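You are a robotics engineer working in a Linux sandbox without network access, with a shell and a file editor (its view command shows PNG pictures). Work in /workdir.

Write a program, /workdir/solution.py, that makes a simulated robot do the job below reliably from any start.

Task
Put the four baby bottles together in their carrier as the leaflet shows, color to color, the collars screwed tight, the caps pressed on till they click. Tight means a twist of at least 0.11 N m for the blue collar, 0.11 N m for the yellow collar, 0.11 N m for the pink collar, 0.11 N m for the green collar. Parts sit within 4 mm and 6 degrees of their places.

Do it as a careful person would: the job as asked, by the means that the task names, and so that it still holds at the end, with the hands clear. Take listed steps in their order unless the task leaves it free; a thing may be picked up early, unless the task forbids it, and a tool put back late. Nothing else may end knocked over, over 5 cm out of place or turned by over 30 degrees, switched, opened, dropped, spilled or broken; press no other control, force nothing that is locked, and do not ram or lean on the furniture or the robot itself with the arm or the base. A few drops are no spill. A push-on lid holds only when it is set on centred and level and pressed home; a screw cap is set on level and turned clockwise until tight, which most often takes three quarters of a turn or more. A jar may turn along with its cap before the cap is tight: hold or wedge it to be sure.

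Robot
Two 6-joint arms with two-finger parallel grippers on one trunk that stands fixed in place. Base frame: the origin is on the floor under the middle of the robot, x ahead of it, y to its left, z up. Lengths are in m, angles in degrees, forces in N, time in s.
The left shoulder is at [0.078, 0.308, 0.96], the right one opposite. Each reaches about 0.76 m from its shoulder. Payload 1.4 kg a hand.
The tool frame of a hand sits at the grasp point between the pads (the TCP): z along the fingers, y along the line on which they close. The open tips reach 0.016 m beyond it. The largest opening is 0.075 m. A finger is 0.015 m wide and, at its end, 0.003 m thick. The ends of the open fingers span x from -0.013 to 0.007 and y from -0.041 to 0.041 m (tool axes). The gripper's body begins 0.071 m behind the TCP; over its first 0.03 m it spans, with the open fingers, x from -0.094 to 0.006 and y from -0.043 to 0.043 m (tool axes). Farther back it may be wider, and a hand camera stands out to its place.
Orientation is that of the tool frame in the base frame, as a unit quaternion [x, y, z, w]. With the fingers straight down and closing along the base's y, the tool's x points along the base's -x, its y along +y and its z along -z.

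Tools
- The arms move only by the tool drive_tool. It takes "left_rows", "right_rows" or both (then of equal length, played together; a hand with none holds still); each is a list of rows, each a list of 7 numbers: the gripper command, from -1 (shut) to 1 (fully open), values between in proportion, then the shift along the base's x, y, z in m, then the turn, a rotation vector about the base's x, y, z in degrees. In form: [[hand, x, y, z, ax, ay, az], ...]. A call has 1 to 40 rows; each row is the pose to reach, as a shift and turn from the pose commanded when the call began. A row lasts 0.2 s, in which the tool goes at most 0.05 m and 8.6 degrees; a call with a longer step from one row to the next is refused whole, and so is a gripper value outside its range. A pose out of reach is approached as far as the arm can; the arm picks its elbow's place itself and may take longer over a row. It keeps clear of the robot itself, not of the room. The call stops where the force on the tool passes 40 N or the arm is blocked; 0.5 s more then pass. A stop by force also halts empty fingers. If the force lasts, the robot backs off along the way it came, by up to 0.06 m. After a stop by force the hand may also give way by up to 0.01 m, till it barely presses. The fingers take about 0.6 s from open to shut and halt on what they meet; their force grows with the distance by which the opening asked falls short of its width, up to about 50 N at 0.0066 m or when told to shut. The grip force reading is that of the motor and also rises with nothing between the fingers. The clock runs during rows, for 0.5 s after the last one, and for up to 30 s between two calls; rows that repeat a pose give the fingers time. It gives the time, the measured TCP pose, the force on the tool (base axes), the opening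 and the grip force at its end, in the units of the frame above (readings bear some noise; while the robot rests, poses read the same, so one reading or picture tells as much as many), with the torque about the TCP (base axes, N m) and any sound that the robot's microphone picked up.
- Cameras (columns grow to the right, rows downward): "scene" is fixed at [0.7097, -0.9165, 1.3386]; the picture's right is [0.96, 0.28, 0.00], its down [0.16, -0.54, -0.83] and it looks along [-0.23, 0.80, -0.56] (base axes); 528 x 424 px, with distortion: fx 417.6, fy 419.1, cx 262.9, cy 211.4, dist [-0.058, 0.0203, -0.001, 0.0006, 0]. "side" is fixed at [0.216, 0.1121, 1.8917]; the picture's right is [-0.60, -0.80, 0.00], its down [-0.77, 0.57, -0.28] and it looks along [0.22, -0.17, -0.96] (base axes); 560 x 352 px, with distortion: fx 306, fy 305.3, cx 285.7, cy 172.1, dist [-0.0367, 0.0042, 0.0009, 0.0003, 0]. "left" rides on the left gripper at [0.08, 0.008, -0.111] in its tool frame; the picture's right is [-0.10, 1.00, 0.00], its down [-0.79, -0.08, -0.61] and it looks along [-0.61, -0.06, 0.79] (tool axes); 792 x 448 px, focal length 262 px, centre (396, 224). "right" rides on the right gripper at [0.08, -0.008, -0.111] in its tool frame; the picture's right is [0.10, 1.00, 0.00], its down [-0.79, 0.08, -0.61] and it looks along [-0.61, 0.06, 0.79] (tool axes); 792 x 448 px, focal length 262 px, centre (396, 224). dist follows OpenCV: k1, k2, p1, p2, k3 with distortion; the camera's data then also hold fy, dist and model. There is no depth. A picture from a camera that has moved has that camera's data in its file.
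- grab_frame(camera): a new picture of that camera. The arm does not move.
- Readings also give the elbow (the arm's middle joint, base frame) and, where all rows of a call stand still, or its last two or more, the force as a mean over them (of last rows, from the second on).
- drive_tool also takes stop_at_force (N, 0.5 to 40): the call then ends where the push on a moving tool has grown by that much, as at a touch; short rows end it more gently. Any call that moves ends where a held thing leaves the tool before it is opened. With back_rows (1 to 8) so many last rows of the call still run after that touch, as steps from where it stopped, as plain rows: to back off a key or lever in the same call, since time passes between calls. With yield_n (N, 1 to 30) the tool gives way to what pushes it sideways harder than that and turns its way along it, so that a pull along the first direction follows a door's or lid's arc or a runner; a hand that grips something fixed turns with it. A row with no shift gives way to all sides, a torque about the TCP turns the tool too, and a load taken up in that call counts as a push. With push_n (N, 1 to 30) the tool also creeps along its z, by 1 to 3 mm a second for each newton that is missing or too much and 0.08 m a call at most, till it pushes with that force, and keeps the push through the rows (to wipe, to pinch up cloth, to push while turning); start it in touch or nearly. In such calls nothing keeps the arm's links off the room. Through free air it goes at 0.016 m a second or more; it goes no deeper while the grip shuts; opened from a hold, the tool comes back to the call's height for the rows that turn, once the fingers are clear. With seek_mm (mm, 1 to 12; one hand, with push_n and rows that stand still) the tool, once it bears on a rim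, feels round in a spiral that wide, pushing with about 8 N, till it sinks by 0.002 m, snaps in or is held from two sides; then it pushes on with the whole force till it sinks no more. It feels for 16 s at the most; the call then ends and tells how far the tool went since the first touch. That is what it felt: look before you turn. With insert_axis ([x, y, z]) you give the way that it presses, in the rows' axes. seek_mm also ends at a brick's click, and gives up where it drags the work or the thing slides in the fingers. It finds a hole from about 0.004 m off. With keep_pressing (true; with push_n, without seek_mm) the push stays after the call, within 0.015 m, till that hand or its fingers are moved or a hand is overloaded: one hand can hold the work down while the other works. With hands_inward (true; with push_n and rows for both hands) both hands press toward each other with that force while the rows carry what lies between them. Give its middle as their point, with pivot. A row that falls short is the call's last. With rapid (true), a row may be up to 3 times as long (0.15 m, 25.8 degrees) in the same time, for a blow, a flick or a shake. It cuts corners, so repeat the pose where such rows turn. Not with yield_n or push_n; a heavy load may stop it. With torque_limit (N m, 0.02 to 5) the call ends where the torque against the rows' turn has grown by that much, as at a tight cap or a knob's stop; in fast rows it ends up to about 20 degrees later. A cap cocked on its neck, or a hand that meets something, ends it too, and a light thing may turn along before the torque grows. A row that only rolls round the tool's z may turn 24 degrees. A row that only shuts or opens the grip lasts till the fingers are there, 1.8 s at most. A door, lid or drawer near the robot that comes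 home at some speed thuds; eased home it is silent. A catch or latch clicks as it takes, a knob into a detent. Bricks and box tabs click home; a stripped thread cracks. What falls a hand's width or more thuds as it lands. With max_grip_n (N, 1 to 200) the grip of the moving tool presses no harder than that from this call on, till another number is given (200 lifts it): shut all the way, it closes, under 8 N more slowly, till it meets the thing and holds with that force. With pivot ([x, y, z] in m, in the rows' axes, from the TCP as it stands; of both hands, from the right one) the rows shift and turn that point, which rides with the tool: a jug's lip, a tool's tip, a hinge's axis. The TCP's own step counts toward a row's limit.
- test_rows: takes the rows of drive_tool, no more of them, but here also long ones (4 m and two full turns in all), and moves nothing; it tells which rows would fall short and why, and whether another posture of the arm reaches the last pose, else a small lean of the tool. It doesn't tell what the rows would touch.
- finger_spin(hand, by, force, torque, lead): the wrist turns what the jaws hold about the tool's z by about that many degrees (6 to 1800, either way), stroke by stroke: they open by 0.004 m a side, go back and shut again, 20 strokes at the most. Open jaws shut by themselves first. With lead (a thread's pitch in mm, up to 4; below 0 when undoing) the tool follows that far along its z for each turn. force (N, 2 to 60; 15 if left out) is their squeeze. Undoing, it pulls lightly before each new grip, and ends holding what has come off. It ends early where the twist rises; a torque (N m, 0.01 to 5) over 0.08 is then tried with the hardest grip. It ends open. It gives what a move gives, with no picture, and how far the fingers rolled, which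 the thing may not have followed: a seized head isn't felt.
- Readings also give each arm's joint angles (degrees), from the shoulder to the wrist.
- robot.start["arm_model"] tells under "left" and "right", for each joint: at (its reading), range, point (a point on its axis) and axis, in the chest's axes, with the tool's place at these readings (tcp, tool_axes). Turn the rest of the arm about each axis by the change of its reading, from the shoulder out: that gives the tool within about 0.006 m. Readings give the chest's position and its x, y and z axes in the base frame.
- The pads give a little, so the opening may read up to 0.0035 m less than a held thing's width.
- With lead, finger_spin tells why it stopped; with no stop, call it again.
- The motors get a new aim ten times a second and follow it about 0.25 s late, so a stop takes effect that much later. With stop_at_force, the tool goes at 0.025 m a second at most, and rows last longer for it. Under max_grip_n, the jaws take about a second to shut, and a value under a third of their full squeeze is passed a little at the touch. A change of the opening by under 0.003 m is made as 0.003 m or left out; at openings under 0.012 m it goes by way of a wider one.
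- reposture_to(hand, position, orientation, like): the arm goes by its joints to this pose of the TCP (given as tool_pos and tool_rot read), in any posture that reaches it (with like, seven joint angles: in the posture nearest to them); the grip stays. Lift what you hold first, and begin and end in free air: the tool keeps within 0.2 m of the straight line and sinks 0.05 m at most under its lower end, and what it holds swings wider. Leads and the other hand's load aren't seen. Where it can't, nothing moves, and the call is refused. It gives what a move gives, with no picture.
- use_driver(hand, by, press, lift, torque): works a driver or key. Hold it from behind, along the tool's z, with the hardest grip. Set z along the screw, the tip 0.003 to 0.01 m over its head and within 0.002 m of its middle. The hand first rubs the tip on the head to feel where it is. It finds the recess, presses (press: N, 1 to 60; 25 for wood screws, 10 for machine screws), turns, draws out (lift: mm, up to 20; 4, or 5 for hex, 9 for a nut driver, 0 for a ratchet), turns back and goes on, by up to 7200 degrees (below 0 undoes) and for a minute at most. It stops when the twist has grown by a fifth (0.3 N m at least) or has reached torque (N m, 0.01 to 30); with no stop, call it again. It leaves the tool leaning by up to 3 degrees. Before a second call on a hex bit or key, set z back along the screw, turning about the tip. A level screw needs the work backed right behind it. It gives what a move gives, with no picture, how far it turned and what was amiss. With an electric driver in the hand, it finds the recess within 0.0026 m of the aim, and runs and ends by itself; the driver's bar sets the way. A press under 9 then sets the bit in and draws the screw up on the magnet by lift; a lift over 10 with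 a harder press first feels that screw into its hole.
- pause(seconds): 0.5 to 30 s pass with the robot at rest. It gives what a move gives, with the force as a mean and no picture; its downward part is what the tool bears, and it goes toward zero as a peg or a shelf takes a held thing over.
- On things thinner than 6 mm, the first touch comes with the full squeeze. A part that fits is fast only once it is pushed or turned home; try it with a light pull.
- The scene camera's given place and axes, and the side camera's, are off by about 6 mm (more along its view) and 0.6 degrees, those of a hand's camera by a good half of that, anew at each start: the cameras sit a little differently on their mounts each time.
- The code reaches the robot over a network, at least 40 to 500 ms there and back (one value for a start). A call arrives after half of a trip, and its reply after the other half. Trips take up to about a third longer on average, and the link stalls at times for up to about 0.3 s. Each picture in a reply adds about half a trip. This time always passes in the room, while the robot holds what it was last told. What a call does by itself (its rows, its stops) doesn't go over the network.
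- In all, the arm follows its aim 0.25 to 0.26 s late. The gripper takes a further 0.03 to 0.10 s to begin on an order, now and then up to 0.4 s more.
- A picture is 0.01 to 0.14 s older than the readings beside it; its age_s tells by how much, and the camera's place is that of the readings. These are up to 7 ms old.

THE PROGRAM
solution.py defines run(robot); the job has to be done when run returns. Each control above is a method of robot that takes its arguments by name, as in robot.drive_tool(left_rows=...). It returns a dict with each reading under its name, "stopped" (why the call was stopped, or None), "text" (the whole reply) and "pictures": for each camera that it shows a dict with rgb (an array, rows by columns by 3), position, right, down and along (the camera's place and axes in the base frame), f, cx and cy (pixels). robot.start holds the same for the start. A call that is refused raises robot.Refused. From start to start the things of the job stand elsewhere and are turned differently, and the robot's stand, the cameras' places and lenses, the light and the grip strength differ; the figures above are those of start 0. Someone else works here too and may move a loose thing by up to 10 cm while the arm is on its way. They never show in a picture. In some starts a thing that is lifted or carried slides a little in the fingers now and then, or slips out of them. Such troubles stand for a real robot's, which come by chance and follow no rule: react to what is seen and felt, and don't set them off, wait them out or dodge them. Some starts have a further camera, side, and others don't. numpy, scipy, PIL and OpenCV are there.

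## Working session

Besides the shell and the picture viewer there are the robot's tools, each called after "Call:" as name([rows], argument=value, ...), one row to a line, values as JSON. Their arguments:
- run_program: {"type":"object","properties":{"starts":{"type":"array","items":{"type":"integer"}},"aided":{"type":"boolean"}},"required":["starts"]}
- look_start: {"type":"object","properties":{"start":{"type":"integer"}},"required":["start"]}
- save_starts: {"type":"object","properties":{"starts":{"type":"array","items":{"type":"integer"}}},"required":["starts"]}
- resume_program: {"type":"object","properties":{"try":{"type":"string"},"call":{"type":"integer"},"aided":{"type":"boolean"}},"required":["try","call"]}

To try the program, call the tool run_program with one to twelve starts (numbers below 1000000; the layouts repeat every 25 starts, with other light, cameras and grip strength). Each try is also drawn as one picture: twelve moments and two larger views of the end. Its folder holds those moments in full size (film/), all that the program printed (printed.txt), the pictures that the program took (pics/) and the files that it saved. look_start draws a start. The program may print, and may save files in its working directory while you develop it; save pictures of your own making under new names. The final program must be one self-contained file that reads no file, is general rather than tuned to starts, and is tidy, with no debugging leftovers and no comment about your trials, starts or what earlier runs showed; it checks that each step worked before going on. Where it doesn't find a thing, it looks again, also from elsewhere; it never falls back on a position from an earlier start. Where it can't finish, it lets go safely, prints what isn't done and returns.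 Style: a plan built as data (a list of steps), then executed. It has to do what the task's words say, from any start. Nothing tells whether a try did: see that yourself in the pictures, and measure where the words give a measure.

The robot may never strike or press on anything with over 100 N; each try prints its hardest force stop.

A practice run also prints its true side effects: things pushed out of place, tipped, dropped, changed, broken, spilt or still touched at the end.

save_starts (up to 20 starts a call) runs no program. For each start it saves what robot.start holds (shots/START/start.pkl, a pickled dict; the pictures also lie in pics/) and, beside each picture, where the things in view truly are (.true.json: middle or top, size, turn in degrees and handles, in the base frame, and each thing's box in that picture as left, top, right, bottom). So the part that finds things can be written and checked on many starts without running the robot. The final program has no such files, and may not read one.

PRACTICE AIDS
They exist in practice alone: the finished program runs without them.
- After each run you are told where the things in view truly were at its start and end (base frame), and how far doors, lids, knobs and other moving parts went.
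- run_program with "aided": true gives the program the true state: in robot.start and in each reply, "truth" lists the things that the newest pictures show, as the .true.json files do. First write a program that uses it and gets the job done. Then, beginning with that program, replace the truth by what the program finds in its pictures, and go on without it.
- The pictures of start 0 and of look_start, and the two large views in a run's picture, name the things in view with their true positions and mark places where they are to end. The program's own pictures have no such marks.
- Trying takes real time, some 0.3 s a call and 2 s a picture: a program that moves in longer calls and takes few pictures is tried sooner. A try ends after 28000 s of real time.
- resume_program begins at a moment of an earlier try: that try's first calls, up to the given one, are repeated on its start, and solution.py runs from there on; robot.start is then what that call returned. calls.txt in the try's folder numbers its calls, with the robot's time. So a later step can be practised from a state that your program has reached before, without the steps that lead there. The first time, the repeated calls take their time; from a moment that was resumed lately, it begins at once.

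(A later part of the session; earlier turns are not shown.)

```bash
cd /workdir && cat src/e_fit.py src/f_search.py
```

```text
# ---------------------------------------------------------------- fitting shapes to edges

EDGE_COLOURS = np.array([[0.25, 0.4, 0.15], [0.9, -0.9, 0], [0.35, 0.35, -0.7]], np.float32)


def sample(image, pixels):
    """Interpolated values of a picture at pixels of shape (n, m, 2)."""
    return cv2.remap(image, pixels.astype(np.float32), None, cv2.INTER_LINEAR,
                     borderMode=cv2.BORDER_REPLICATE)


def blocked(thing, eye, points, margin):
    """Whether a thing lies between an eye and the points."""
    hidden = np.zeros(len(points), bool)
    back = invert(thing.pose)
    points = apply(back, points)
    rays = unit(apply(back, eye) - points)
    to_middle = thing.shape.middle - points
    nearest = (to_middle * rays).sum(1)
    chord = (thing.shape.reach + 2 * MM) ** 2 - (to_middle ** 2).sum(1) + nearest ** 2
    chord = np.sqrt(np.maximum(chord, 0))
    near = np.flatnonzero((chord > 0) & (nearest + chord > 2 * MM))
    if len(near):
        first = np.maximum(nearest - chord, 2 * MM + 2 * max(margin, 0))[near]
        steps = first[:, None] + (nearest[near] + chord[near] - first)[:, None] * np.linspace(0, 1, 36) ** 1.4
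        path = points[near, None] + rays[near, None] * steps[..., None]
        hidden[near] = thing.shape.distance(path).min(1) < margin
    return hidden


def in_sight(view, points, others=()):
    """Whether points lie in the picture, hidden neither by the hand nor by other things."""
    pixels = view.project(points)
    seen = (pixels > 4).all(1) & (pixels < 2 * view.centre - 4).all(1)
    seen[seen] = ~hand_hides(view, points[seen])
    for other in others:
        seen[seen] = ~blocked(other, view.eye, points[seen], 0.6 * MM)
    return seen


def in_the_way(view, thing, others):
    """The other things that may hide some of a thing."""
    ray = thing.middle - view.eye
    found = []
    for other in others:
        if other is not thing and other.pose is not None and other.kind != "board":
            share = np.clip((other.middle - view.eye) @ ray / (ray @ ray), 0, 1)
            apart = np.linalg.norm(view.eye + share * ray - other.middle)
            if apart < other.shape.reach + share * thing.shape.reach:
                found.append(other)
    return found


def visible_contour(view, thing, others):
    """Points and directions (the thing's axes) of the edges that a view shows."""
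    points, directions = thing.shape.contour(apply(invert(thing.pose), view.eye))
    world = apply(thing.pose, points)
    seen = in_sight(view, world, in_the_way(view, thing, others))
    seen[seen] = ~blocked(thing, view.eye, world[seen], -0.45 * MM)
    return points[seen], directions[seen]


def edge_offsets(view, pixels, normals, spread):
    """Distance along each normal to the likeliest edge, and that edge's contrast."""
    if "smooth" not in view.cache:
        view.cache["smooth"] = cv2.GaussianBlur(view.rgb, (0, 0), 0.6)
    half = int(2 * spread + 2.5)
    steps = np.arange(-half, half + 1)
    lines = pixels[:, None] + normals[:, None] * steps[:, None]
    sideways = 1.3 * normals[:, None, ::-1] * [1, -1]
    colours = sum(sample(view.cache["smooth"], lines + k * sideways).astype(np.float32)
                  for k in (-1, 0, 1)) / 3
    contrast = np.linalg.norm((colours[:, 2:] - colours[:, :-2]) @ EDGE_COLOURS.T, axis=2)
    contrast /= colours.mean((1, 2))[:, None] + 25
    before, here, after = contrast[:, :-2], contrast[:, 1:-1], contrast[:, 2:]
    offsets = steps[2:-2] + 0.5 * (after - before) / np.maximum(2 * here - before - after, 1e-6)
    peaks = np.where((here >= before) & (here > after), here, 0)
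    best = (np.sqrt(peaks) * np.exp(-0.5 * (offsets / spread) ** 2)).argmax(1)
    rows = np.arange(len(best))
    return offsets[rows, best].clip(-half, half), peaks[rows, best]


@dataclass
class Fit:
    """A fitted pose, the share of its edges that the pictures bear out, and its uncertainty."""
    pose: np.ndarray
    support: float
    edges: int
    spread: np.ndarray


def fit_edges(thing, views, others, leeway, slack=3.0, rounds=8):
    """Move a thing until its edges lie on those in the pictures.

    leeway: how far its middle and its turn (base axes) may stray; slack: search range in pixels."""
    start, moved = thing.pose, Thing(thing.kind, thing.colour, thing.pose)
    others = [other for other in others if other is not thing]
    prior = np.linalg.inv(leeway) if np.ndim(leeway) == 2 else np.diag(np.asarray(leeway) ** -2.0)
    for k, spread in enumerate(np.geomspace(slack, 1.0, rounds)):
        if k % 3 == 0:
            contours = [visible_contour(view, moved, others) for view in views]
        middle = moved.middle
        normal, backed, count = prior.copy(), 0.0, 0
        pull = -prior @ np.r_[middle - thing.middle, rotvec_of(moved.pose @ invert(start))]
        for view, (points, directions) in zip(views, contours):
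            if not len(points):
                continue
            points = apply(moved.pose, points)
            flat, slopes = pixel_sensitivity(view.pose, points)
            along = np.einsum("nij,nj->ni", slopes, directions @ moved.pose[:3, :3].T)
            across = unit(along)[:, ::-1] * [1, -1]
            offsets, contrast = edge_offsets(view, flat * view.focal + view.centre, across, spread)
            by_shift = np.einsum("ni,nij->nj", across, slopes) * view.focal
            rows = np.c_[by_shift, np.cross(points - middle, by_shift)]
            clear = contrast ** 2 / (contrast ** 2 + 0.06 ** 2)
            weight = clear / (1 + (offsets / (0.6 * spread)) ** 2)
            normal += (rows.T * weight) @ rows
            pull += rows.T @ (weight * offsets)
            backed += (clear * np.exp(-0.5 * (offsets / 0.8) ** 2)).sum()
            count += len(points)
        step = np.linalg.solve(normal, pull)
        moved.pose = shift(*(middle + step[:3])) @ pose_of((0, 0, 0), step[3:]) @ shift(*-middle) @ moved.pose
    return Fit(moved.pose, backed / max(count, 1), count, np.linalg.inv(normal))


# ---------------------------------------------------------------- colours

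COLOURS = ("blue", "yellow", "pink", "green")
# From and to of log(red / green), log(blue / green) and log brightness, all against the table; scatter.
PALETTE = {
    "table": ((-0.01, -0.02, -0.9), (0.01, 0.02, 0.35), 0.03),
    "white": ((0.13, -0.02, -0.5), (0.07, 0.10, 0.8), 0.028),
    "wood": ((0.31, -0.25, -0.9), (0.38, -0.38, 0.35), 0.024),
    "beige": ((0.19, -0.15, -0.6), (0.28, -0.30, 0.5), 0.022),
    "teal": ((-0.2, 0.03, -0.9), (-0.6, 0.12, 0.4), 0.06),
    "blue": ((-0.1, 0.28, -1.1), (-0.55, 0.55, 0.3), 0.06),
    "yellow": ((0.29, -0.5, -1.2), (0.42, -1.8, 0.4), 0.05),
    "pink": ((0.42, 0.12, -0.9), (0.85, 0.26, 0.4), 0.06),
    "green": ((-0.17, -0.28, -1.2), (-0.45, -0.75, 0.2), 0.07),
}
PAINTS = list(PALETTE)
TABLE, WHITE, WOOD, BEIGE = range(4)
OTHER, UNSEEN = len(PAINTS), len(PAINTS) + 1
LOG_LEVELS = np.log(np.arange(256, dtype=np.float32) + 4)


def colour_cells(rgb):
    """Index of each colour in a table over hue and brightness."""
    red, green, blue = np.moveaxis(LOG_LEVELS[rgb], -1, 0)
    return (np.clip((red - green + 1.2) * 40, 0, 99).astype(int),
            np.clip((blue - green + 2.4) * 40, 0, 139).astype(int),
            np.clip((np.maximum(np.maximum(red, green), blue) - 2.5) * 8, 0, 24).astype(int))


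def learn_palette(views, table_height):
    """A camera's table from colour to paint, balanced on the colour in which it shows the tabletop."""
    grid = np.stack(np.meshgrid(np.arange(0.22, 0.7, 0.02), np.arange(-0.5, 0.8, 0.02), table_height), -1)
    grid, seen = grid.reshape(-1, 3), []
    for view in views:
        near = in_sight(view, grid) & (np.linalg.norm(grid - view.eye, axis=1) < 0.55)
        seen.append(LOG_LEVELS[sample(view.rgb, view.project(grid)[None])[0, near]])
    seen = np.concatenate(seen)
    hues, hue = seen[:, ::2] - seen[:, 1:2], np.array([-0.1, -0.12])
    for width in (0.2, 0.12, 0.08, 0.05, 0.05):
        table = np.linalg.norm(hues - hue, axis=1) < width
        hue = np.median(hues[table], 0)
    random, likely = np.random.default_rng(0), []
    for low, high, scatter in PALETTE.values():
        share = random.random((60000, 2))[:, [0, 0, 1]]
        red, blue, bright = (low + share * np.subtract(high, low) + random.normal(
            0, [scatter, scatter, 0.15], share.shape)).T
        levels = np.c_[red, 0 * red, blue] + (bright - (red + blue) / 3)[:, None] + np.median(seen[table], 0)
        rgb = np.clip(np.exp(levels) - 4 + random.normal(0, 0.8, levels.shape), 0, 255).astype(np.uint8)
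        counts = np.zeros((100, 140, 25), np.float32)
        np.add.at(counts, colour_cells(rgb), 1)
        likely.append(gaussian_filter(counts, (0.7, 0.7, 0.3)))
    return np.argmax(likely + [np.full_like(likely[0], 0.08)], 0).astype(np.uint8)


def paints_in(view):
    """The paint that each pixel shows."""
    if "paints" not in view.cache:
        paints = view.arm.palette[colour_cells(cv2.GaussianBlur(view.rgb, (0, 0), 0.7))]
        paints[own_hand_mask(view, 3) > 0] = UNSEEN
        view.cache["paints"] = paints
    return view.cache["paints"]


def painted_skin(thing, spacing):
    """Surface points (the thing's axes), their normals and their paints."""
    points, normals = thing.shape.surface(spacing)
    height, own = points[:, 2], PAINTS.index(thing.colour)
    paints = np.full(len(points), own)
    if thing.kind == "bottle":
        paints[(height < 67.6 * MM) | (height > 86.2 * MM)] = WHITE
    elif thing.kind == "tube":
        paints[height > 96 * MM] = WHITE
    elif thing.kind == "carrier":
        well = np.abs(points[:, :1] - thing.shape.places[:, 0]).argmin(1)
        outward = ((points - thing.shape.places[well]) * normals)[:, :2].sum(1) > 0.02
        stripe = outward & (height > 23 * MM) & (height < 33 * MM)
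        paints[stripe] = np.array([PAINTS.index(colour) for colour in COLOURS])[well[stripe]]
    return points, normals, paints


def paint_match(thing, views, others):
    """How well the pictures show a thing's paints where they should (0 to 1), and on how many points."""
    points, normals, paints = painted_skin(thing, thing.shape.reach / 12)
    points, normals = apply(thing.pose, points), normals @ thing.pose[:3, :3].T
    hits, counts = np.zeros(UNSEEN), np.zeros(UNSEEN)
    for view in views:
        seen = (unit(view.eye - points) * normals).sum(1) > 0.3
        seen[seen] = in_sight(view, points[seen], in_the_way(view, thing, others))
        seen[seen] = ~blocked(thing, view.eye, points[seen], -0.3 * MM)
        columns, rows = np.round(view.project(points[seen])).astype(int).T
        shown, due = paints_in(view)[rows, columns], paints[seen]
        hits += np.bincount(due, (shown == due) | (shown == BEIGE) & (due == WOOD), UNSEEN)
        counts += np.bincount(paints[seen], minlength=UNSEEN)
    weights = np.minimum(counts, 8)
    shares = np.log(hits / np.maximum(counts, 1) + 0.01)
    return float(np.exp(shares @ weights / weights.sum())) if weights.any() else 0.0, int(counts.sum())


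# ---------------------------------------------------------------- searching

# How each kind may rest: its tilt from upright, in how many headings to try that, and at how many places.
RESTS = {"bottle": ((0, 1, 6), (90, 48, 3), (180, 1, 1)), "tube": ((0, 1, 3), (80, 48, 8), (88, 48, 8)),
         "nipple": ((0, 1, 14), (24, 8, 12), (108, 16, 4)), "collar": ((0, 1, 2), (18, 8, 2), (90, 12, 1), (180, 1, 1)),
         "cap": ((0, 1, 2), (15, 8, 1), (92, 16, 1), (180, 1, 1)), "carrier": ((0, 120, 3),), "board": ((0, 120, 4),)}
SURE = 0.36


class Votes:
    """For each paint, the share of the views that show it at each cell of a box, past the known things."""

    CELL = 4 * MM

    def __init__(self, views, low, high, known=()):
        self.views, self.low = views, np.asarray(low, float)
        nx, ny, nz = np.ceil((high - self.low) / self.CELL).astype(int)
        counts = np.zeros((UNSEEN, nz, ny, nx), np.uint8)
        self.floor = self.low + self.CELL * np.stack(np.meshgrid(np.arange(nx), np.arange(ny), 0), -1)[:, :, 0]
        for view in views:
            picture = paints_in(view).copy()
            for thing in known:
                points = apply(thing.pose, thing.shape.surface(6 * MM)[0])
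                if thing.kind in PARTS and ((points - view.eye) @ view.pose[:3, 2]).min() > 0.02:
                    cv2.fillConvexPoly(picture, cv2.convexHull(view.project(points).astype(np.int32)), UNSEEN)
            camera = np.array([[view.focal, 0, view.centre[0]], [0, view.focal, view.centre[1]], [0, 0, 1]])
            camera = camera @ invert(view.pose)[:3] @ shift(*self.low) * ([self.CELL] * 3 + [1])
            nearness = np.clip(0.3 / np.linalg.norm(self.floor - view.eye, axis=2), 0, 1) ** 2
            weight = (nearness * (255 // len(views))).astype(np.uint8)
            weight *= (self.floor - view.eye) @ view.pose[:3, 2] > 0.05
            for level in range(nz):
                plane = np.c_[camera[:, :2], camera[:, 3] + level * camera[:, 2]]
                paints = cv2.warpPerspective(picture, plane, (nx, ny), borderValue=UNSEEN,
                                             flags=cv2.INTER_NEAREST | cv2.WARP_INVERSE_MAP)
                counts[:, level] += (paints == np.arange(UNSEEN, dtype=np.uint8)[:, None, None]) * weight
        scale = 100 / (counts.sum(0, dtype=np.uint8) + np.float32(1 + 0.3 * (255 // len(views))))
        counts[WOOD] += counts[BEIGE]
        self.share = np.array([count * scale for count in counts[:OTHER]], np.uint8)

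    def matches(self, thing, tilt, headings, levels, allowed):
        """Poses at which a thing's paints fit the votes, best first; it rests on one of the lowest levels."""
        points, normals, paints = painted_skin(thing, min(thing.shape.reach / 5, 0.015))
        rest = turn(1, tilt * DEG) @ shift(*-thing.shape.middle)
        rest[2, 3] -= apply(rest, points)[:, 2].min() if thing.kind in PARTS else rest[2, 3]
        outside = points + 9 * MM * normals
        beside = (np.abs(normals @ rest[2, :3]) < 0.7) & (thing.shape.distance(outside) > 6 * MM)
        if thing.kind == "board":
            points, outside, paints = (points - 7 * MM * normals)[beside], outside[beside], paints[beside]
            beside = beside[beside]
        random, probes, pad = np.random.default_rng(0), [], int(thing.shape.reach / self.CELL) + 5
        for paint in set(paints):
            own, count = paints == paint, {"board": 80, "carrier": 20}.get(thing.kind, 40)
            votes = np.pad(self.share[paint], ((0, 2 * pad), (pad, pad), (pad, pad))).astype(np.int16)
            around = outside[own & beside if (own & beside).any() else own]
            probes.append((votes, random.choice(points[own], count), random.choice(around, count),
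                           15 if paint == WHITE and thing.kind == "tube" else 3))
        ny, nx = allowed.shape

        def summed(votes, points):
            total = np.zeros((levels, ny, nx), np.int16)
            for x, y, z in np.maximum(np.round(points / self.CELL).astype(int) + [pad, pad, 0], 0):
                total += votes[z:z + levels, y:y + ny, x:x + nx]
            return total / np.float32(len(points))

        best, which = np.zeros((levels, ny, nx), np.float32), np.zeros((levels, ny, nx), np.uint8)
        poses = turn(2, np.arange(headings) * 2 * np.pi / headings) @ rest
        for k, pose in enumerate(poses):
            score = np.prod([np.maximum(summed(votes, apply(pose, on)) - 0.7 * summed(votes, apply(pose, off)), 0) + base
                             for votes, on, off, base in probes], axis=0)
            which[score > best] = k
            best = np.maximum(best, score)
        best[:, ~allowed], apart = 0, 30 if thing.kind == "board" else 4
        while best.max() > 0:
            z, y, x = np.unravel_index(best.argmax(), best.shape)
            yield shift(*self.floor[y, x] + z * self.CELL * UP) @ poses[which[z, y, x]]
            best[:, max(y - apart, 0):y + apart + 1, max(x - apart, 0):x + apart + 1] = 0


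def best_views(thing, views, others, count):
    """The views that show a thing best."""
    points = apply(thing.pose, thing.shape.surface(thing.shape.reach / 2)[0])
    views = sorted(views, key=lambda view: np.linalg.norm(view.eye - thing.middle))[:2 * count + 4]
    worth = [in_sight(view, points, in_the_way(view, thing, others)).mean() ** 2
             / np.linalg.norm(view.eye - thing.middle) for view in views]
    return [views[k] for k in np.argsort(worth)[::-1][:count] if worth[k] > 0]


def overlaps(thing, others):
    """Whether a thing would take the place of one of the others."""
    points = apply(thing.pose, thing.shape.surface(thing.shape.reach / 4)[0])
    for other in others:
        apart = np.linalg.norm(other.middle - thing.middle)
        if other.kind in ("board", "peg", "leaflet"):
            if other.kind == thing.kind and apart < 0.2:
                return True
        elif apart < 0.02 or (other.shape.distance(apply(invert(other.pose), points)) < -1.5 * MM).mean() > 0.06:
            return True
    return False


def lifted(thing, pose, others):
    """A pose, raised until the thing does not reach into a board."""
    points, rise = apply(pose, thing.shape.surface(6 * MM)[0]), 0.0
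    for board in others:
        if board.kind == "board" and thing.kind in PARTS:
            local = apply(invert(board.pose), points)
            over = (np.abs(local[:, :2]) < board.shape.half[:2] - 4 * MM).all(1)
            rise = max(rise, 2 * board.shape.half[2] - local[over, 2].min(initial=1))
    return nudged(pose, rise * UP)


def judged(thing, pose, views, others, slack):
    """How well edges and paints bear out a pose after fitting it, and that fitted pose."""
    trial = Thing(thing.kind, thing.colour, pose)
    others = [other for other in others if other is not thing]
    leeway = [5 * MM] * 3 + [8 * DEG] * 3 if thing.kind in PARTS else [5 * MM, 5 * MM, MM, 0.2 * DEG, 0.2 * DEG, 8 * DEG]
    fit = fit_edges(trial, views, others, leeway, slack, 9)
    trial.pose = fit.pose
    paint = paint_match(trial, views, others)[0]
    paint = 0.3 + 0.7 * paint if thing.kind == "nipple" else paint
    return fit.support * fit.edges / (fit.edges + 25) * paint, fit.pose


def polished(thing, pose, views, others):
    """The best of several fits that set out near a pose."""
    random, middle, loose = np.random.default_rng(0), shift(*thing.shape.middle), thing.kind in PARTS
    views = best_views(Thing(thing.kind, thing.colour, pose), views, [o for o in others if o is not thing], 8)
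    best = judged(thing, pose, views, others, 4)
    for k in range(14):
        if k >= 2 and best[0] > (0.55, 0.42, 0.3)[k // 5]:
            break
        move = random.normal(0, (1.5 + k / 3) * MM, 3) * [1, 1, 0.5 * loose]
        spin = random.normal(0, 4 * MM / thing.shape.reach, 3) * [loose, loose, 1]
        if k % 4 == 0 and best[1][2, 2] > 0.8:
            move, spin = move * (k > 0), np.cross(best[1][:3, 2], UP)
        start = lifted(thing, nudged(best[1] @ middle, move, spin) @ invert(middle), others)
        best = max(best, judged(thing, start, views, others, 3), key=itemgetter(0))
    return best


def search(things, votes, others, allowed, levels=3, effort=1):
    """Give things that look alike their likeliest poses, and note how well each is borne out."""
    thing, others = things[0], list(others)

    def free(pose):
        return not overlaps(Thing(thing.kind, thing.colour, pose), others)

    poses = [peg.pose for peg in others if peg.kind == "peg" and thing.kind == "tube" and free(peg.pose)]
    for tilt, headings, places in RESTS[thing.kind]:
        matches = votes.matches(thing, tilt, headings, levels if thing.kind in PARTS else 1, allowed)
        matches = (lifted(thing, pose, others) for pose in islice(matches, 40 * effort))
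        poses += islice(filter(free, matches), places * effort)
    found = [judged(thing, pose, best_views(Thing(thing.kind, thing.colour, pose), votes.views, others, 5), others, 4)
             for pose in poses]
    for thing in things:
        found = sorted((fit for fit in found if free(fit[1])), key=itemgetter(0), reverse=True)
        rivals = found[:1 if found and found[0][0] > SURE else 1 + effort]
        thing.worth, thing.pose = max((polished(thing, pose, votes.views, others) for _, pose in rivals),
                                      key=itemgetter(0), default=(0.0, None))
        if thing.pose is None:
            break
        others.append(thing)


def pegs_on(boards, views, others):
    """The row of pegs, on whichever side of a board the pictures show it."""
    def worth(pegs):
        return sum(fit_edges(peg, best_views(peg, views, others, 4), others, [1.5 * MM] * 3 + [DEG] * 3, 2, 3).support
                   for peg in pegs)

    return max(([Thing("peg", "wood", pose) for pose in board.pose @ turn(2, angle) @ PEG_PLACES]
                for board in boards for angle in (0, np.pi)), key=worth)


def leaflet_among(points, table, views):
    """The leaflet: the largest sloping plane of scene points in front of the robot."""
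    points = points[(points[:, 0] > 0.45) & (np.abs(points[:, 1]) < 0.45) & (points[:, 2] > table + 0.015)]
    if len(points) < 40:
        raise Failed("the leaflet is not in sight")
    a, b, c = points[np.random.default_rng(0).integers(len(points), size=(3, 300))]
    normals = unit(np.cross(b - a, c - a))
    near = np.abs(normals @ points.T - (normals * a).sum(1, keepdims=True)) < 3 * MM
    points = points[near[(near.sum(1) * (np.abs(normals[:, 2]) > 0.2)).argmax()]]
    normal = np.linalg.svd(points - points.mean(0), full_matrices=False)[2][2]
    normal *= np.sign(normal[2])
    across = unit(np.cross(UP, normal))
    leaflet = Thing("leaflet", "white", pose_of(points.mean(0), rotvec_of(np.c_[across, np.cross(normal, across), normal])))
    side = np.percentile(apply(invert(leaflet.pose), points)[:, 0], (0.5, 99.5)).mean()
    leaflet.pose = leaflet.pose @ shift(side, (table - leaflet.pose[2, 3]) / leaflet.pose[2, 1] + 0.15, -2 * MM)
    leeway = [3 * MM, 15 * MM, 3 * MM] + [0.3 * DEG] * 3
    leaflet.pose = fit_edges(leaflet, best_views(leaflet, views, [], 10), [], leeway, 7, 12).pose
    return leaflet
```

```bash
cd /workdir && cat src/g_plan.py exp_common.py exp1.py build.py dev.py src/debug.py
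```

```text
# ---------------------------------------------------------------- room to move

def finger_points():
    levels = np.array([16.5, 11, 5, -1, -7, -13, -21, -29, -38, -45, -52, -61])
    backs = np.interp(levels, (-52, -38, -12, 16.5), (-88, -54, -30, -5.5))
    thick = np.interp(levels, (-52, -38, -12, 16.5), (24, 19, 8, 2.5))
    return MM * np.array([(x, y, z) for z, back, t in zip(levels, backs, thick) for y in (0, t)
                          for x in np.linspace(back, 6.3, int((6.3 - back) / (9 if z > -15 else 16)) + 2)])


FINGER_POINTS = finger_points()
# Balls that cover the arm, as x, y, z and radius (mm) in the frames of chain().
BALLS = {
    6: [(x, y, -75, 15) for x in (-81, -62, -44, -25, -7) for y in (-31, -10, 10, 31)]
    + [(-44, 0, z, 32) for z in range(-105, -190, -20)] + [(-75, 0, -102, 26), (86, 0, -121, 22)]
    + [(x, 0, -123, 12) for x in range(-5, 70, 16)],
    4: [(-45, 0, 0, 36), (-72, 0, 0, 36)],
    3: [(0, 0, 0, 42), (-50, 0, 20, 32)],
    2: [(-60, 0, z, 36) for z in range(50, 230, 35)] + [(0, 0, 0, 48)],
    1: [(0, 0, z, 42) for z in range(80, 240, 40)],
}
PLATFORM = np.array([0.155, 0.45, 0.865])
AMPLE = 0.03


def arm_balls(arm, q, opening):
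    """Centres and radii of balls that cover an arm; the fingers' points come first."""
    frames = chain(arm.root, q)
    finger = FINGER_POINTS + [0, opening / 2, 0]
    groups = [(6, np.c_[np.r_[finger, finger * [1, -1, 1]], np.zeros(2 * len(finger))])]
    groups += [(link, np.array(balls) * MM) for link, balls in BALLS.items()]
    return (np.concatenate([apply(frames[..., link, :, :], balls[:, :3]) for link, balls in groups], -2),
            np.concatenate([balls[:, 3] for _, balls in groups]))


class Scene:
    """What stands in the workplace, and how much room it leaves."""

    def __init__(self, arms, table):
        self.arms, self.table, self.things = arms, table, []
        self.clutter = KDTree(np.zeros((1, 3)))

    def standing(self, *besides):
        """The things whose places are known and that no hand holds."""
        besides += tuple(arm.load for arm in self.arms)
        return [thing for thing in self.things if thing.pose is not None and thing not in besides]

    def distances(self, points, things):
        """From points to the nearest of the things, and to the table and the boards."""
        flat = points.reshape(-1, 3)
        apart, ground = np.full(len(flat), 1.0), flat[:, 2] - self.table
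        low, high = flat.min(0), flat.max(0)
        for thing in things:
            extent = apply(thing.pose, thing.shape.surface(thing.shape.reach / 2)[0])
            first, last = extent.min(0) - 0.07, extent.max(0) + 0.07
            if (first < high).all() and (last > low).all():
                near = np.flatnonzero((flat[:, 0] > first[0]) & (flat[:, 0] < last[0]) & (flat[:, 1] > first[1])
                                      & (flat[:, 1] < last[1]) & (flat[:, 2] < last[2]))
                out = ground if thing.kind == "board" else apart
                out[near] = np.minimum(out[near], thing.shape.distance(apply(invert(thing.pose), flat[near])))
        return apart.reshape(points.shape[:-1]), ground.reshape(points.shape[:-1])

    def clearance(self, arm, q, opening, besides=()):
        """How near an arm comes to anything, and how near its fingers come to the ground."""
        points, radii = arm_balls(arm, q, opening)
        apart, ground = self.distances(points, self.standing(*besides))
        fingers = 2 * len(FINGER_POINTS)
        apart[:, fingers:] = np.minimum(apart[:, fingers:], ground[:, fingers:])
        beyond = np.maximum(np.abs(points[:, ::-1][:, 4:]) - PLATFORM, 0)
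        room = np.minimum((apart - radii).min(1), (np.linalg.norm(beyond, axis=2) - radii[::-1][4:]).min(1) - 5 * MM)
        coarse = np.r_[0:fingers:9, fingers:len(radii)]
        points, radii = points[:, coarse], radii[coarse]
        room = np.minimum(room, (self.clutter.query(points, distance_upper_bound=0.1)[0] - radii).min(1) - 0.02)
        for other in self.arms:
            if other is not arm:
                centres, sizes = (part[coarse] for part in arm_balls(other, other.q, other.opening))
                close = np.linalg.norm(points[:, None, -30] - centres, axis=2).min(1) < 0.4
                gaps = np.linalg.norm(points[close, :, None] - centres, axis=3) - radii[:, None] - sizes
                room[close] = np.minimum(room[close], gaps.min((1, 2), initial=1) - 0.008)
        return np.minimum(room, AMPLE), ground[:, :fingers].min(1)

    def load_clearance(self, thing, poses, besides=()):
        """How near a carried thing comes to other things, and to the ground."""
        points = apply(poses, thing.shape.surface(thing.shape.reach / 4)[0])
        apart, ground = self.distances(points, self.standing(thing, *besides))
        return apart.min(1), ground.min(1)

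    def travel_room(self, arm, q):
        """The room that an arm and its load have on the way."""
        room = np.minimum(*self.clearance(arm, q, arm.opening))
        if arm.load:
            room = np.minimum(room, np.minimum(*self.load_clearance(arm.load, forward(arm.root, q) @ arm.hold)))
        return room

    def passable(self, arm, start, end, margins):
        """Whether the straight way through the joints keeps clear; margins hold at its two ends."""
        tips = forward(arm.root, np.array([start, end]))[:, :3, 3]
        length = np.linalg.norm(tips[1] - tips[0]) + 0.1 * np.abs(end - start).max()
        share = np.linspace(0, 1, int(length / 0.014) + 3)
        margin = np.minimum(0.018, np.minimum(margins[0] + 0.12 * length * share, margins[1] + 0.12 * length * (1 - share)))
        return bool((self.travel_room(arm, start + share[:, None] * (end - start)) >= margin).all())

    def route(self, arm, goal):
        """Joint angles by way of which an arm gets to the goal's."""
        start = arm.q
        first, last = self.travel_room(arm, np.array([start, goal])) - 3 * MM
        if self.passable(arm, start, goal, (first, last)):
            return [goal]
        random, count = np.random.default_rng(0), 150
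        blend = random.choice([0, 0, 0.15, 0.5, 0.85, 1, 1], (count, 1))
        easy = start + blend * (goal - start)
        easy[:, 4:] *= random.choice([1, 1, 0.5, 0], (count, 2))
        poses = forward(arm.root, easy)
        poses[:, :2, 3] -= unit(poses[:, :2, 3] - arm.root[:2, 3]) * random.uniform(-0.03, 0.12, (count, 1))
        poses[:, 2, 3] += random.uniform(0.01, 0.2, count)
        vias, room = arm.solve(poses)
        vias = vias[room > 0]
        vias = vias[self.travel_room(arm, vias) > 0.02]

        def length(a, b):
            return np.linalg.norm((a - b) * [1, 1.3, 1, 0.6, 0.5, 0.3], axis=-1)

        lengths = length(start, vias)[:, None] + length(vias[:, None], vias) + length(vias, goal)
        leaves = cache(lambda i: self.passable(arm, start, vias[i], (first, 1)))
        arrives = cache(lambda j: self.passable(arm, vias[j], goal, (1, last)))
        order = np.argsort(lengths + 0.1 * (1 - np.eye(len(vias))), axis=None)
        pairs = ((i, j) for i, j in zip(*np.unravel_index(order, lengths.shape)) if leaves(i) and arrives(j))
        for i, j in islice(pairs, 150):
            if i == j or self.passable(arm, vias[i], vias[j], (1, 1)):
                return [vias[i], goal] if i == j else [vias[i], vias[j], goal]
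        raise Failed(f"the {arm.name} arm finds no clear way")


# ---------------------------------------------------------------- grasps

# Where the fingers take each kind: its width there, the lowest and the highest reach of the tips, a cost (mm).
ZONES = {"bottle": ((52.8, 66, 84, 0), (52.8, 44, 60, 0.1), (52.8, 12, 30, 1.5), (37, 105, 117, 0.6)),
         "tube": ((19.6, 103.3, 113, 0), (36.2, 94, 106, 0.8), (7.6, 45, 62, 2.5)),
         "nipple": ((27.4, 4.5, 17, 0), (10.6, 30, 41, 1.5)),
         "collar": ((48.8, 2.5, 16, 0),),
         "cap": ((46, 16, 40, 0),)}
SPINS = turn(2, np.arange(0, 360, 10) * DEG)
GAPS = (0.008, 0.0045)


@dataclass
class Grasp:
    """The tool's pose in the axes of the part that it holds, the part's width there, and a cost."""
    pose: np.ndarray
    width: float
    cost: float


@cache
def grasps_of(kind):
    """The grasps at which the hand touches a part with its pads alone."""
    shape, grasps = SHAPES[kind], []
    palm = np.array(BALLS[6]) * MM
    for (width, low, high, cost), lean in product(ZONES[kind], np.r_[-172.5:181:7.5]):
        sine = np.sin(lean * DEG)
        tip = (low + 5.9 * abs(sine) if abs(lean) <= 90 else high - 5.9 * abs(sine)) * MM
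        pose = shift(8 * MM * sine, 0, tip) @ turn(1, np.pi - lean * DEG) @ shift(-0.4 * MM, 0, -16.5 * MM)
        pad = np.stack(np.meshgrid(np.arange(-54, 7, 1.5), width / 2, np.arange(-38, 17, 1.5)), -1).reshape(-1, 3)
        pad = pad[pad[:, 0] > np.interp(pad[:, 2], (-38, -12, 16.5), (-54, -30, -5.5))] * MM
        if (shape.distance(apply(pose, pad)).min() > -0.6 * MM
                and (shape.distance(apply(pose, palm[:, :3])) - palm[:, 3]).min() > 5 * MM):
            grasps.append(Grasp(pose, width * MM, cost + 0.5 * (min(abs(lean), 90) / 45) ** 2 + 0.3 * (lean < 0)))
    return grasps


def levelled(pose):
    """A pose of a round part, turned about its axis so that its y lies level."""
    return pose @ turn(2, np.arctan2(-pose[2, 1], -pose[2, 0])) if abs(pose[2, 2]) < 0.9999 else pose


@dataclass
class Stop:
    """A pose at which the fingers shut or open, and the straight lane between it and free air."""
    pose: np.ndarray
    opening: float
    cost: float
    way: np.ndarray = None
    length: float = 0.0

    def out(self, distance):
        return nudged(self.pose, self.way * distance)


def stops_at(scene, arm, thing, pose, grasp, margin, besides=()):
    """The ways to hold a part at a pose with one grasp, cheapest first; their lanes are not yet tried."""
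    poses = levelled(pose) @ SPINS @ grasp.pose
    q, room = arm.solve(poses)
    fit = (room > 1 * DEG) & (np.abs(poses[:, 2, 1]) < 0.55) & (poses[:, 2, 2] < 0.1)
    stops = []
    for k, gap in enumerate(GAPS):
        if not fit.any():
            break
        opening = min(grasp.width + 2 * gap, FULL_OPEN)
        clear, ground = scene.clearance(arm, q[fit], opening, (thing, *besides))
        cost = (3 * (1 - np.clip(clear / 0.014, None, 1)) ** 2 + 2 * (1 - np.minimum(room[fit] / (10 * DEG), 1)) ** 2
                + 6 * poses[fit, 2, 1] ** 2 + 0.15 * (q[fit, 4] ** 2 + 0.4 * q[fit, 5] ** 2) + 0.6 * k)
        stops += [Stop(tool, opening, value) for tool, value, good
                  in zip(poses[fit], cost, (clear > margin) & (ground > 1.2 * MM)) if good]
        fit[fit] = (clear < 0.011) & (clear > margin - 4 * MM) & (ground > -1 * MM)
    return sorted(stops, key=attrgetter("cost"))


def with_lane(scene, arm, thing, pose, stop, margin, least, besides=()):
    """The stop with a lane that is clear for the open hand and for the part, or None."""
    steps = np.arange(0, 0.19, 0.008)
    inward = unit((arm.root[:3, 3] - stop.pose[:3, 3]) * [1, 1, 0])
    ways = [pose[:3, 2]] if besides else [UP, unit(UP + 0.35 * inward), unit(UP - stop.pose[:3, 2])]
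    for way in ways:
        moves = shift(*np.outer(way, steps))
        q, room = arm.solve(moves @ stop.pose)
        clear, ground = scene.clearance(arm, q, stop.opening, (thing, *besides))
        load, below = scene.load_clearance(thing, moves @ pose, besides)
        good = np.logical_and.accumulate((room > 0) & (clear > margin) & (load > min(load[0], 3 * MM) - 1.2 * MM))
        free = np.min([clear, ground, load, below, scene.load_clearance(thing, moves @ pose)[0]], 0)
        points, radii = arm_balls(arm, q, stop.opening)
        free = np.minimum(free, (thing.shape.distance(apply(invert(pose), points)) - radii).min(1))
        ends = np.flatnonzero(good & (steps >= least) & (free > 0.008))
        if len(ends):
            end = ends[np.argmax(np.minimum(free[ends], 0.02) - 0.1 * steps[ends])]
            return Stop(stop.pose, stop.opening, stop.cost, way, steps[end])
    return None

import pickle,time
np.set_printoptions(precision=2,suppress=True,linewidth=170)
PICS=[];REPLIES=[]
class Spy:
    def __init__(s,r): s.r=r; s.start=r.start; s.Refused=r.Refused; s.n=0; s.truth=[]
    def __getattr__(s,name):
        def f(**k):
            o=getattr(s.r,name)(**k); s.n+=1
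            if o.get('truth'): s.truth=o['truth']
            if name!='grab_frame':
                REPLIES.append((s.n,name,k,{a:b for a,b in o.items() if a not in('pictures','truth')}))
                extra=[l for l in o['text'].split('\n') if not l.startswith(('left_','right_','time_s','chest'))]
                if any(extra) : print('   #',s.n,'t%.0f'%o['time_s'],' | '.join(extra)[:400])
            return o
        return f
def shot(a,note='',things=()):
    v=a.look(); PICS.append(dict(hand=a.name,rgb=cv2.imencode('.png',v.rgb)[1].ravel(),angles=v.angles,opening=v.opening,pose=v.pose,note=note,things=[(t.kind,t.colour,t.pose.copy()) for t in things])); return v
def true_of(r,th):
    c=[t for t in r.truth if th.kind in t['name'].split()[-1]]
    if not c: return ''
    t=min(c,key=lambda t:np.linalg.norm(th.middle-t['centre'])); return f"true {np.array(t['centre'])*1e3} tilt {t['tilt']} yaw {t['yaw']} me-true {(th.middle-t['centre'])*1e3} mytilt {th.tilt/DEG:.1f}"
def setup(robot,k=0):
    r=Spy(robot); A=[Arm(r,n) for n in('left','right')]; S=Scene(A,.74)
    for a,o in zip(A,DATA[k]['arms']): a.offset,a.mount,a.root,a.palette=o
    S.things=[Thing(*x) for x in DATA[k]['things']]
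    return r,A,S
def save(A,S):
    pickle.dump((PICS,REPLIES),open('log.pkl','wb'))
    pickle.dump(([(a.command,a.lag,a.lag_spread,a.grip,a.hold) for a in A],[(t.kind,t.colour,t.pose,t.worth) for t in S.things]),open('state.pkl','wb'))
def travel(S,a,pose,opening=None): a.follow(S.route(a,a.solve(pose)[0]),grip=None if opening is None else opening/FULL_OPEN*2-1)
def park(S,a): travel(S,a,tool_pose((0.25,0.42*a.side,0.98),15*a.side))
def fingers(a,opening=None,force=None):
    if force: a.send([a.command]*2,-1,max_grip_n=force)
    else: a.send([a.command],opening/FULL_OPEN*2-1)
    print('   fingers %.1f force %.1f'%(a.opening*1e3,a.reply[a.name+'_grasp_force']),'F',a.force)
def refit(S,r,th,views,leeway,label=''):
    f=fit_edges(th,views,S.standing(th),leeway,4,9); d=f.pose[:3,3]-th.pose[:3,3]; th.pose=f.pose
    print(f'  fit {label} {th} s{f.support:.2f} n{f.edges} p{paint_match(th,views,S.standing(th))[0]:.2f} d{d*1e3} sd{np.sqrt(np.diag(f.spread))[:3]*1e3}',true_of(r,th)); PICS[-1]['things'].append((th.kind,th.colour,th.pose.copy())); return f
def in_hand(S,r,a,v,label):
    th=a.load; th.pose=v.tool@a.hold; R=np.kron(np.eye(2),v.tool[:3,:3]); h=a.hold
    refit(S,r,th,[v],R@np.diag(np.array([3*MM,1*MM,3*MM,2*DEG,6*DEG,2*DEG])**2)@R.T,label); a.hold=invert(v.tool)@th.pose
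    print('    hold change',(apply(a.hold,th.shape.middle)-apply(h,th.shape.middle))*1e3,'axis',(a.hold[:3,2]-h[:3,2])/DEG)
def plan(S,a,th,goal,into,keep=lambda g:True):
    t=time.time(); opts=[]
    for g in filter(keep,grasps_of(th.kind)):
        if a.solve(goal@SPINS@g.pose)[1].max()<DEG: continue
        p=stops_at(S,a,th,th.pose,g,3*MM); q=p and stops_at(S,a,th,goal,g,3*MM,into)
        if q: opts.append((g.cost+p[0].cost+q[0].cost,g,p,q))
    for c,g,p,q in sorted(opts,key=itemgetter(0)):
        p=next(filter(None,(with_lane(S,a,th,th.pose,s,3*MM,.05) for s in p[:5])),None); q=p and next(filter(None,(with_lane(S,a,th,goal,s,3*MM,.03,into) for s in q[:5])),None)
        if q: print(f'plan {th} {time.time()-t:.1f}s cost {c:.2f} w{g.width*1e3:.0f} lean {np.arctan2(g.pose[0,2],-g.pose[2,2])/DEG:.0f} lanes {p.length} {q.length} q',a.solve(p.pose)[0]/DEG,a.solve(q.pose)[0]/DEG); return g,p,q
def pick(S,r,a,th,g,p,force):
    travel(S,a,p.out(p.length),p.opening); before=th.pose; v=shot(a,'pick hover')
    refit(S,r,th,[v],[3*MM,3*MM,.7*MM]+[1.5*DEG]*3,'hover'); d=th.middle-apply(before,th.shape.middle); p.pose=nudged(p.pose,d*[1,1,0])
    a.slide(p.out(.012),.5); a.slide(p.pose,.15); print('   miss',(a.pose[:3,3]-p.pose[:3,3])*1e3); fingers(a,force=force)
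    a.load=th; a.hold=invert(a.pose)@th.pose; a.hold[1,3]-=apply(a.hold,th.shape.middle)[1]; shot(a,'gripped',[th])
    a.slide(p.out(p.length),.4); print('   opening',a.opening*1e3); in_hand(S,r,a,shot(a,'lifted'),'lifted')
def tool_for(a,goal,near):
    P=goal@turn(2,np.arange(360)*DEG)@invert(a.hold); return P[np.linalg.norm(rotvec_of(P@invert(near)),axis=1).argmin()]
def run(robot):
    r,A,S=setup(robot); Lf,Rt=A
    try:
        for a in A: a.follow([a.solve(tool_pose((0.25,0.42*a.side,0.98),15*a.side))[0]])
        get=lambda k,c=None,near=None:min([t for t in S.things if t.kind==k and c in(None,t.colour)],key=lambda t:0 if near is None else np.linalg.norm(t.middle[:2]-near))
        car,bot=get('carrier'),get('bottle','blue'); stack=[car]
        for a,th,h,entry,force in((Lf,bot,0,.03,15),(Lf,get('tube',near=(.385,.093)),.0184,.008,12),(Rt,get('nipple',near=(.31,-.32)),.120,.0125,6),(Rt,get('collar','blue'),.1085,.014,15)):
            goal=lambda:car.pose@shift(*car.shape.places[0]) if th is bot else bot.pose@shift(0,0,h)
            g,p,q=plan(S,a,th,goal(),tuple(stack),lambda g:th.kind!='collar' or abs(g.pose[0,2])<.01); pick(S,r,a,th,g,p,force)
            T=tool_for(a,goal(),q.pose); travel(S,a,nudged(T,UP*q.length)); base=car if th is bot else bot
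            lee=[2*MM,2*MM,.5*MM,.2*DEG,.2*DEG,1*DEG]; v=shot(a,'place hover'); in_hand(S,r,a,v,'hover'); refit(S,r,base,[v],lee,'base')
            T=tool_for(a,goal(),q.pose); a.slide(nudged(T,UP*(entry+.005)),.3); v=shot(a,'entry'); in_hand(S,r,a,v,'entry'); refit(S,r,base,[v],lee,'base')
            T=tool_for(a,goal(),q.pose); print('   settle',a.settle(nudged(T,UP*(entry+.003)),onward=T)*1e3,'F',a.force)
            a.slide(nudged(T,UP*-.002),.1); print('   down',(a.pose[:3,3]-T[:3,3])*1e3,'F',a.force); in_hand(S,r,a,shot(a,'down'),'down'); print('CALL',r.n)
            if th.kind=='collar': break
            fingers(a,q.opening); a.load=None; a.slide(nudged(T,UP*max(q.length,.06)),.3); th.pose=goal(); v=shot(a,'after'); refit(S,r,th,[v],[2*MM,2*MM,2*MM]+[2*DEG]*3,'after'); stack.append(th)
            if th.kind=='tube': park(S,a)
    finally: save(A,S)
"""build.py EXP.py [RUN]: solution.py = modules + (embedded survey result of RUN) + experiment"""
import sys,base64,pickle,zlib
from dev import *
MODS=['a_base','b_arm','debug','c_calib','d_shapes','e_fit','f_search','g_plan']
import os
MODS+=[m[:-3] for m in sorted(os.listdir('src')) if m[0] in 'hij' and m.endswith('.py')]
s=''.join(open(f'src/{m}.py').read() for m in MODS)
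if len(sys.argv)>2:
    L=lib(*MODS); D={}
    for p in sys.argv[2:]:
        A,V,X=calibrated(L,p,layout(p)); V=V[:28]; K=things(L,p)+[L.leaflet_among(X,.74,V)]
        D[tuple(A[0].robot.start['left_tool_pos'])]=dict(arms=[(a.offset,a.mount,a.root,L.learn_palette([v for v in V if v.arm is a],.74)) for a in A],things=[(t.kind,t.colour,t.pose,t.worth) for t in K])
    s+='\nimport pickle,zlib,base64\nDATA=pickle.loads(zlib.decompress(base64.b64decode(%r)))\n'%base64.b64encode(zlib.compress(pickle.dumps(list(D.values()))))
open('solution.py','w').write(s+open(sys.argv[1]).read())
"""offline helpers"""
import pickle,glob,types,sys,time,json
import numpy as np
np.set_printoptions(precision=2,suppress=True,linewidth=190)
def lib(*extra):
    m=types.ModuleType('lib'); sys.modules['lib']=m
    for f in extra: exec(compile(open('/workdir/src/'+f+'.py').read(),'/workdir/src/'+f+'.py','exec'),m.__dict__)
    return m
class FakeRobot:
    def __init__(s,k=0): s.start=pickle.load(open(f'/workdir/shots/{k%25}/start.pkl','rb'))
def load_views(L,path,k=0):
    log=pickle.load(open(path,'rb')); r=FakeRobot(k); A=[L.Arm(r,n) for n in('left','right')]; V=[]; last={}
    for e in log:
        a=A[e['hand']=='right']
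        rgb=e['rgb'] if e['rgb'].ndim==3 else L.cv2.imdecode(e['rgb'],1)
        if 'angles' not in e:
            d=e['reading']-last.get(a.name,a.solve(L.tool_pose((0.25,0.42*a.side,0.98),15*a.side))[0]); last[a.name]=e['reading']
            e['angles']=e['reading']+L.gravity_sag(a.root,e['reading'])-L.JOINT_LASH*np.clip(d/.002,-1,1)
        v=L.View(a,rgb,261.6,np.array([395.5,223.5]),e['angles'],e['opening'],a.camera_at(e['angles'])); v.cache['e']=e; V.append(v)
    return A,V
def calibrated(L,run,k,n=28):
    import os
    A,V=load_views(L,f'runs/{run}/log.pkl',k); f=f'runs/{run}/cal.pkl'
    if not os.path.exists(f):
        X=L.calibrate(A,V[:n]); pickle.dump(([(a.offset,a.mount,a.root) for a in A],[v.pose for v in V[:n]],X,dict(L.DEBUG)),open(f,'wb'))
    c,P,X,D=pickle.load(open(f,'rb')); L.DEBUG.update(D)
    for a,o in zip(A,c): a.offset,a.mount,a.root=o
    for i,v in enumerate(V): v.pose=P[i] if i<n else v.arm.camera_at(v.angles)
    return A,V,X
def crop(v,c,half,zoom=4):
    import cv2
    u=v.project(np.array([c]))[0]; r=int(half*v.focal/((c-v.eye)@v.pose[:3,2]))
    o=u-r; M=np.array([[zoom,0,-o[0]*zoom],[0,zoom,-o[1]*zoom]])
    return M,2*r*zoom

DEV=['011_start16','011_start21']+[f'012_start{k}' for k in range(100,112)]
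def layout(p): return int(p.split('start')[1])%25
def true_things(L,k):
    from truth import truth
    out=[]
    for t in truth(k):
        n=t['name']; kind=[x for x in('carrier','tube','nipple','collar','cap','bottle') if x in n][0]
        col=n.split()[0] if n.split()[0] in('blue','yellow','pink','green') else {'carrier':'white','tube':'teal','nipple':'beige'}[kind]
        th=L.Thing(kind,col); th.pose=L.shift(*t['centre'])@L.turn(2,t['yaw']*L.DEG)@L.shift(*-th.shape.middle)
        if kind=='carrier': th.pose[2,3]=.74
        th.t=t; out.append(th)
    return out
def near_views(L,V,th,n=8):
    s=[]
    for v in V:
        P=L.apply(th.pose,th.shape.surface(.015)[0]); s.append(L.in_sight(v,P).mean()**2/np.linalg.norm(v.eye-th.middle))
    return [V[i] for i in np.argsort(s)[::-1][:n] if s[i]>0]
def top(L,V,T,z,lo,hi,s,step=10,grid=True):
    import cv2
    a,b=np.meshgrid(np.arange(lo[0],hi[0],1/s),np.arange(lo[1],hi[1],1/s)); P=L.apply(T,np.stack([a,b,0*a+z],-1).reshape(-1,3)/1000); acc=0;W=1e-9
    for v in V:
        u=v.project(P).reshape(a.shape+(2,)); m=L.sample(1-L.own_hand_mask(v,4),u)*(u>2).all(-1)*(u<[789,445]).all(-1); d=np.linalg.norm(P-v.eye,axis=1)
        w=np.float32(m*(((v.eye[2]-P[:,2])/d)**2/d**4).reshape(a.shape))[...,None]; acc=acc+w*L.sample(v.rgb,u); W=W+w
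    im=(acc/W)[...,::-1].astype(np.uint8).copy(); o=im.copy()
    if not grid: return im
    for x in range(-800,900,step):
        cv2.line(o,(int((x-lo[0])*s),0),(int((x-lo[0])*s),9999),(0,255,255),1); cv2.line(o,(0,int((x-lo[1])*s)),(9999,int((x-lo[1])*s)),(0,255,255),1)
    im=cv2.addWeighted(im,.85,o,.15,0)
    for x in range(-800,900,step*2):
        cv2.putText(im,str(x),(int((x-lo[0])*s),10),0,.35,(0,0,255),1); cv2.putText(im,str(x),(0,int((x-lo[1])*s)),0,.35,(0,0,255),1)
    return im
def things(L,p): return [L.Thing(*x) for x in pickle.load(open(f'runs/{p}/things.pkl','rb'))]

DEBUG={}
def overlay(view,things,c,half,size=320,others=None):
    z=unit(c-view.eye); x=unit(np.cross(z,UP)); R=np.array([x,np.cross(z,x),z]).T; f=size/2/half*np.linalg.norm(c-view.eye)
    H=np.array([[view.focal,0,view.centre[0]],[0,view.focal,view.centre[1]],[0,0,1]])@view.pose[:3,:3].T@R@np.linalg.inv([[f,0,size/2],[0,f,size/2],[0,0,1]])
    im=cv2.warpPerspective(view.rgb[...,::-1],H,(size,size),flags=cv2.INTER_CUBIC|cv2.WARP_INVERSE_MAP)
    for t in things:
        if t.pose is None: continue
        p=apply(t.pose,visible_contour(view,t,things if others is None else others)[0]); u=(p-view.eye)@R; u=u[:,:2]/u[:,2:]*f+size/2
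        for a,b in u.clip(-99,9999): cv2.circle(im,(int(a*4),int(b*4)),3,(0,0,255),-1,cv2.LINE_AA,2)
    return im
```

Call:
run_program(starts=[111], aided=true)

```text
start 111: the program crashed; ended at 50 s after 31 calls; force stops 0; side effects: bottle vent0 is still touched; picture: runs/013_start111/film.png
truly, at the start (base frame, m): bottle carrier middle [0.486, -0.023, 0.758], turned 0.0 degrees; blue baby bottle middle [0.354, 0.284, 0.808], turned 31.0 degrees; vent tube middle [0.385, 0.093, 0.756], turned -130.0 degrees; bottle nipple middle [0.31, -0.321, 0.77], turned -2.0 degrees; yellow baby bottle middle [0.609, 0.206, 0.808], turned 81.0 degrees; vent tube middle [0.519, 0.095, 0.757], turned 120.0 degrees; bottle nipple middle [0.435, -0.341, 0.77], turned 167.0 degrees; pink baby bottle middle [0.477, 0.303, 0.808], turned -9.0 degrees; vent tube middle [0.524, 0.21, 0.761], turned 63.0 degrees; bottle nipple middle [0.503, -0.33, 0.77], turned 91.0 degrees; green baby bottle middle [0.38, 0.187, 0.808], turned -39.0 degrees; vent tube middle [0.615, 0.111, 0.758], turned 161.0 degrees; bottle nipple middle [0.602, -0.203, 0.761], turned 87.0 degrees; blue collar middle [0.505, -0.412, 0.758], turned 91.0 degrees; blue bottle cap middle [0.426, -0.495, 0.774], turned 91.0 degrees; yellow collar middle [0.345, -0.415, 0.758], turned 91.0 degrees
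truly, at the end (base frame, m): bottle carrier middle [0.486, -0.023, 0.758], turned 0.0 degrees; blue baby bottle middle [0.363, -0.023, 0.809], turned -18.0 degrees; vent tube middle [0.392, 0.089, 0.819], turned -131.0 degrees; bottle nipple middle [0.31, -0.321, 0.77], turned -2.0 degrees; yellow baby bottle middle [0.609, 0.206, 0.808], turned 81.0 degrees; vent tube middle [0.518, 0.097, 0.757], turned 119.0 degrees; bottle nipple middle [0.435, -0.341, 0.77], turned 167.0 degrees; pink baby bottle middle [0.477, 0.303, 0.808], turned -9.0 degrees; vent tube middle [0.524, 0.21, 0.761], turned 63.0 degrees; bottle nipple middle [0.503, -0.33, 0.77], turned 91.0 degrees; green baby bottle middle [0.38, 0.187, 0.808], turned -39.0 degrees; vent tube middle [0.615, 0.111, 0.758], turned 161.0 degrees; bottle nipple middle [0.602, -0.203, 0.761], turned 87.0 degrees; blue collar middle [0.505, -0.412, 0.758], turned 91.0 degrees; blue bottle cap middle [0.426, -0.495, 0.774], turned 91.0 degrees; yellow collar middle [0.345, -0.415, 0.758], turned 91.0 degrees
 [120.0, -120.0]
   down [0.59 0.56 4.71] F [ 3.3 -3.4  5.9]
  fit down blue bottle s0.73 n184 p0.82 d[-0.51 -1.46 -0.01] sd[0.12 0.15 0.17] true [363. -23. 809.] tilt 1 yaw -18.0 me-true [ 0.49 -1.53 -0.61] mytilt 1.3
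    hold change [-0.38 -0.64  0.03] axis [ 0.39  0.67 -0.  ]
CALL 20
   # 21 t34 left joints allow a turn about the tool's z of: [120.0, -120.0]
   fingers 69.1 force 0.0 F [0.3 0.8 1.9]
   # 22 t37 left joints allow a turn about the tool's z of: [120.0, -120.0]
  fit after blue bottle s0.72 n200 p0.10 d[-0.68  1.46  4.93] sd[0.16 0.2  0.39] true [363. -23. 809.] tilt 0 yaw -18.0 me-true [ 0.02 -0.39  0.2 ] mytilt 0.9
plan teal tube 0.1s cost 2.07 w20 lean -30 lanes 0.056 0.032 q [-38.91  12.67 162.76 -42.53  -5.66   7.2 ] [-33.32  47.71  66.15  76.61  28.72 -67.85]
   # 24 t41 left joints allow a turn about the tool's z of: [110.0, -130.0]
  fit hover teal tube s0.69 n130 p0.63 d[ 2.12 -1.17  0.01] sd[0.47 0.4  0.35] true [385.  93. 756.] tilt 77 yaw -130.0 me-true [ 2.2  -0.36 -0.9 ] mytilt 77.2
   # 26 t43 left joints allow a turn about the tool's z of: [110.0, -40.0]
   # 27 t45 left joints allow a turn about the tool's z of: [100.0, -130.0]
   miss [-1.9   0.51 -1.7 ]
   # 28 t47 left joints allow a turn about the tool's z of: [100.0, -130.0]
   fingers 18.5 force 7.2 F [-0.7 -1.1  1.2]
   # 30 t50 left joints allow a turn about the tool's z of: [110.0, -130.0]
   opening 18.5
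  fit lifted teal tube s0.76 n47 p0.25 d[ 1.81 -2.02  0.19] sd[0.96 0.91 0.85] true [392.  89. 819.] tilt 78 yaw -131.0 me-true [ 1.85 -1.06 -2.01] mytilt 78.2
    hold change [-1.49 -0.13  2.11] axis [0.51 0.24 0.3 ]
Traceback (most recent call last):
  File "solution.py", line 1492, in run
    T=tool_for(a,goal(),q.pose); travel(S,a,nudged(T,UP*q.length)); base=car if th is bot else bot
                                 ~~~~~~^^^^^^^^^^^^^^^^^^^^^^^^^^^
  File "solution.py", line 1453, in travel
    def travel(S,a,pose,opening=None): a.follow(S.route(a,a.solve(pose)[0]),grip=None if opening is None else opening/FULL_OPEN*2-1)
                                                ~~~~~~~^^^^^^^^^^^^^^^^^^^^
  File "solution.py", line 1324, in route
    raise Failed(f"the {arm.name} arm finds no clear way")
<run_path>.Failed: the left arm finds no clear way
```

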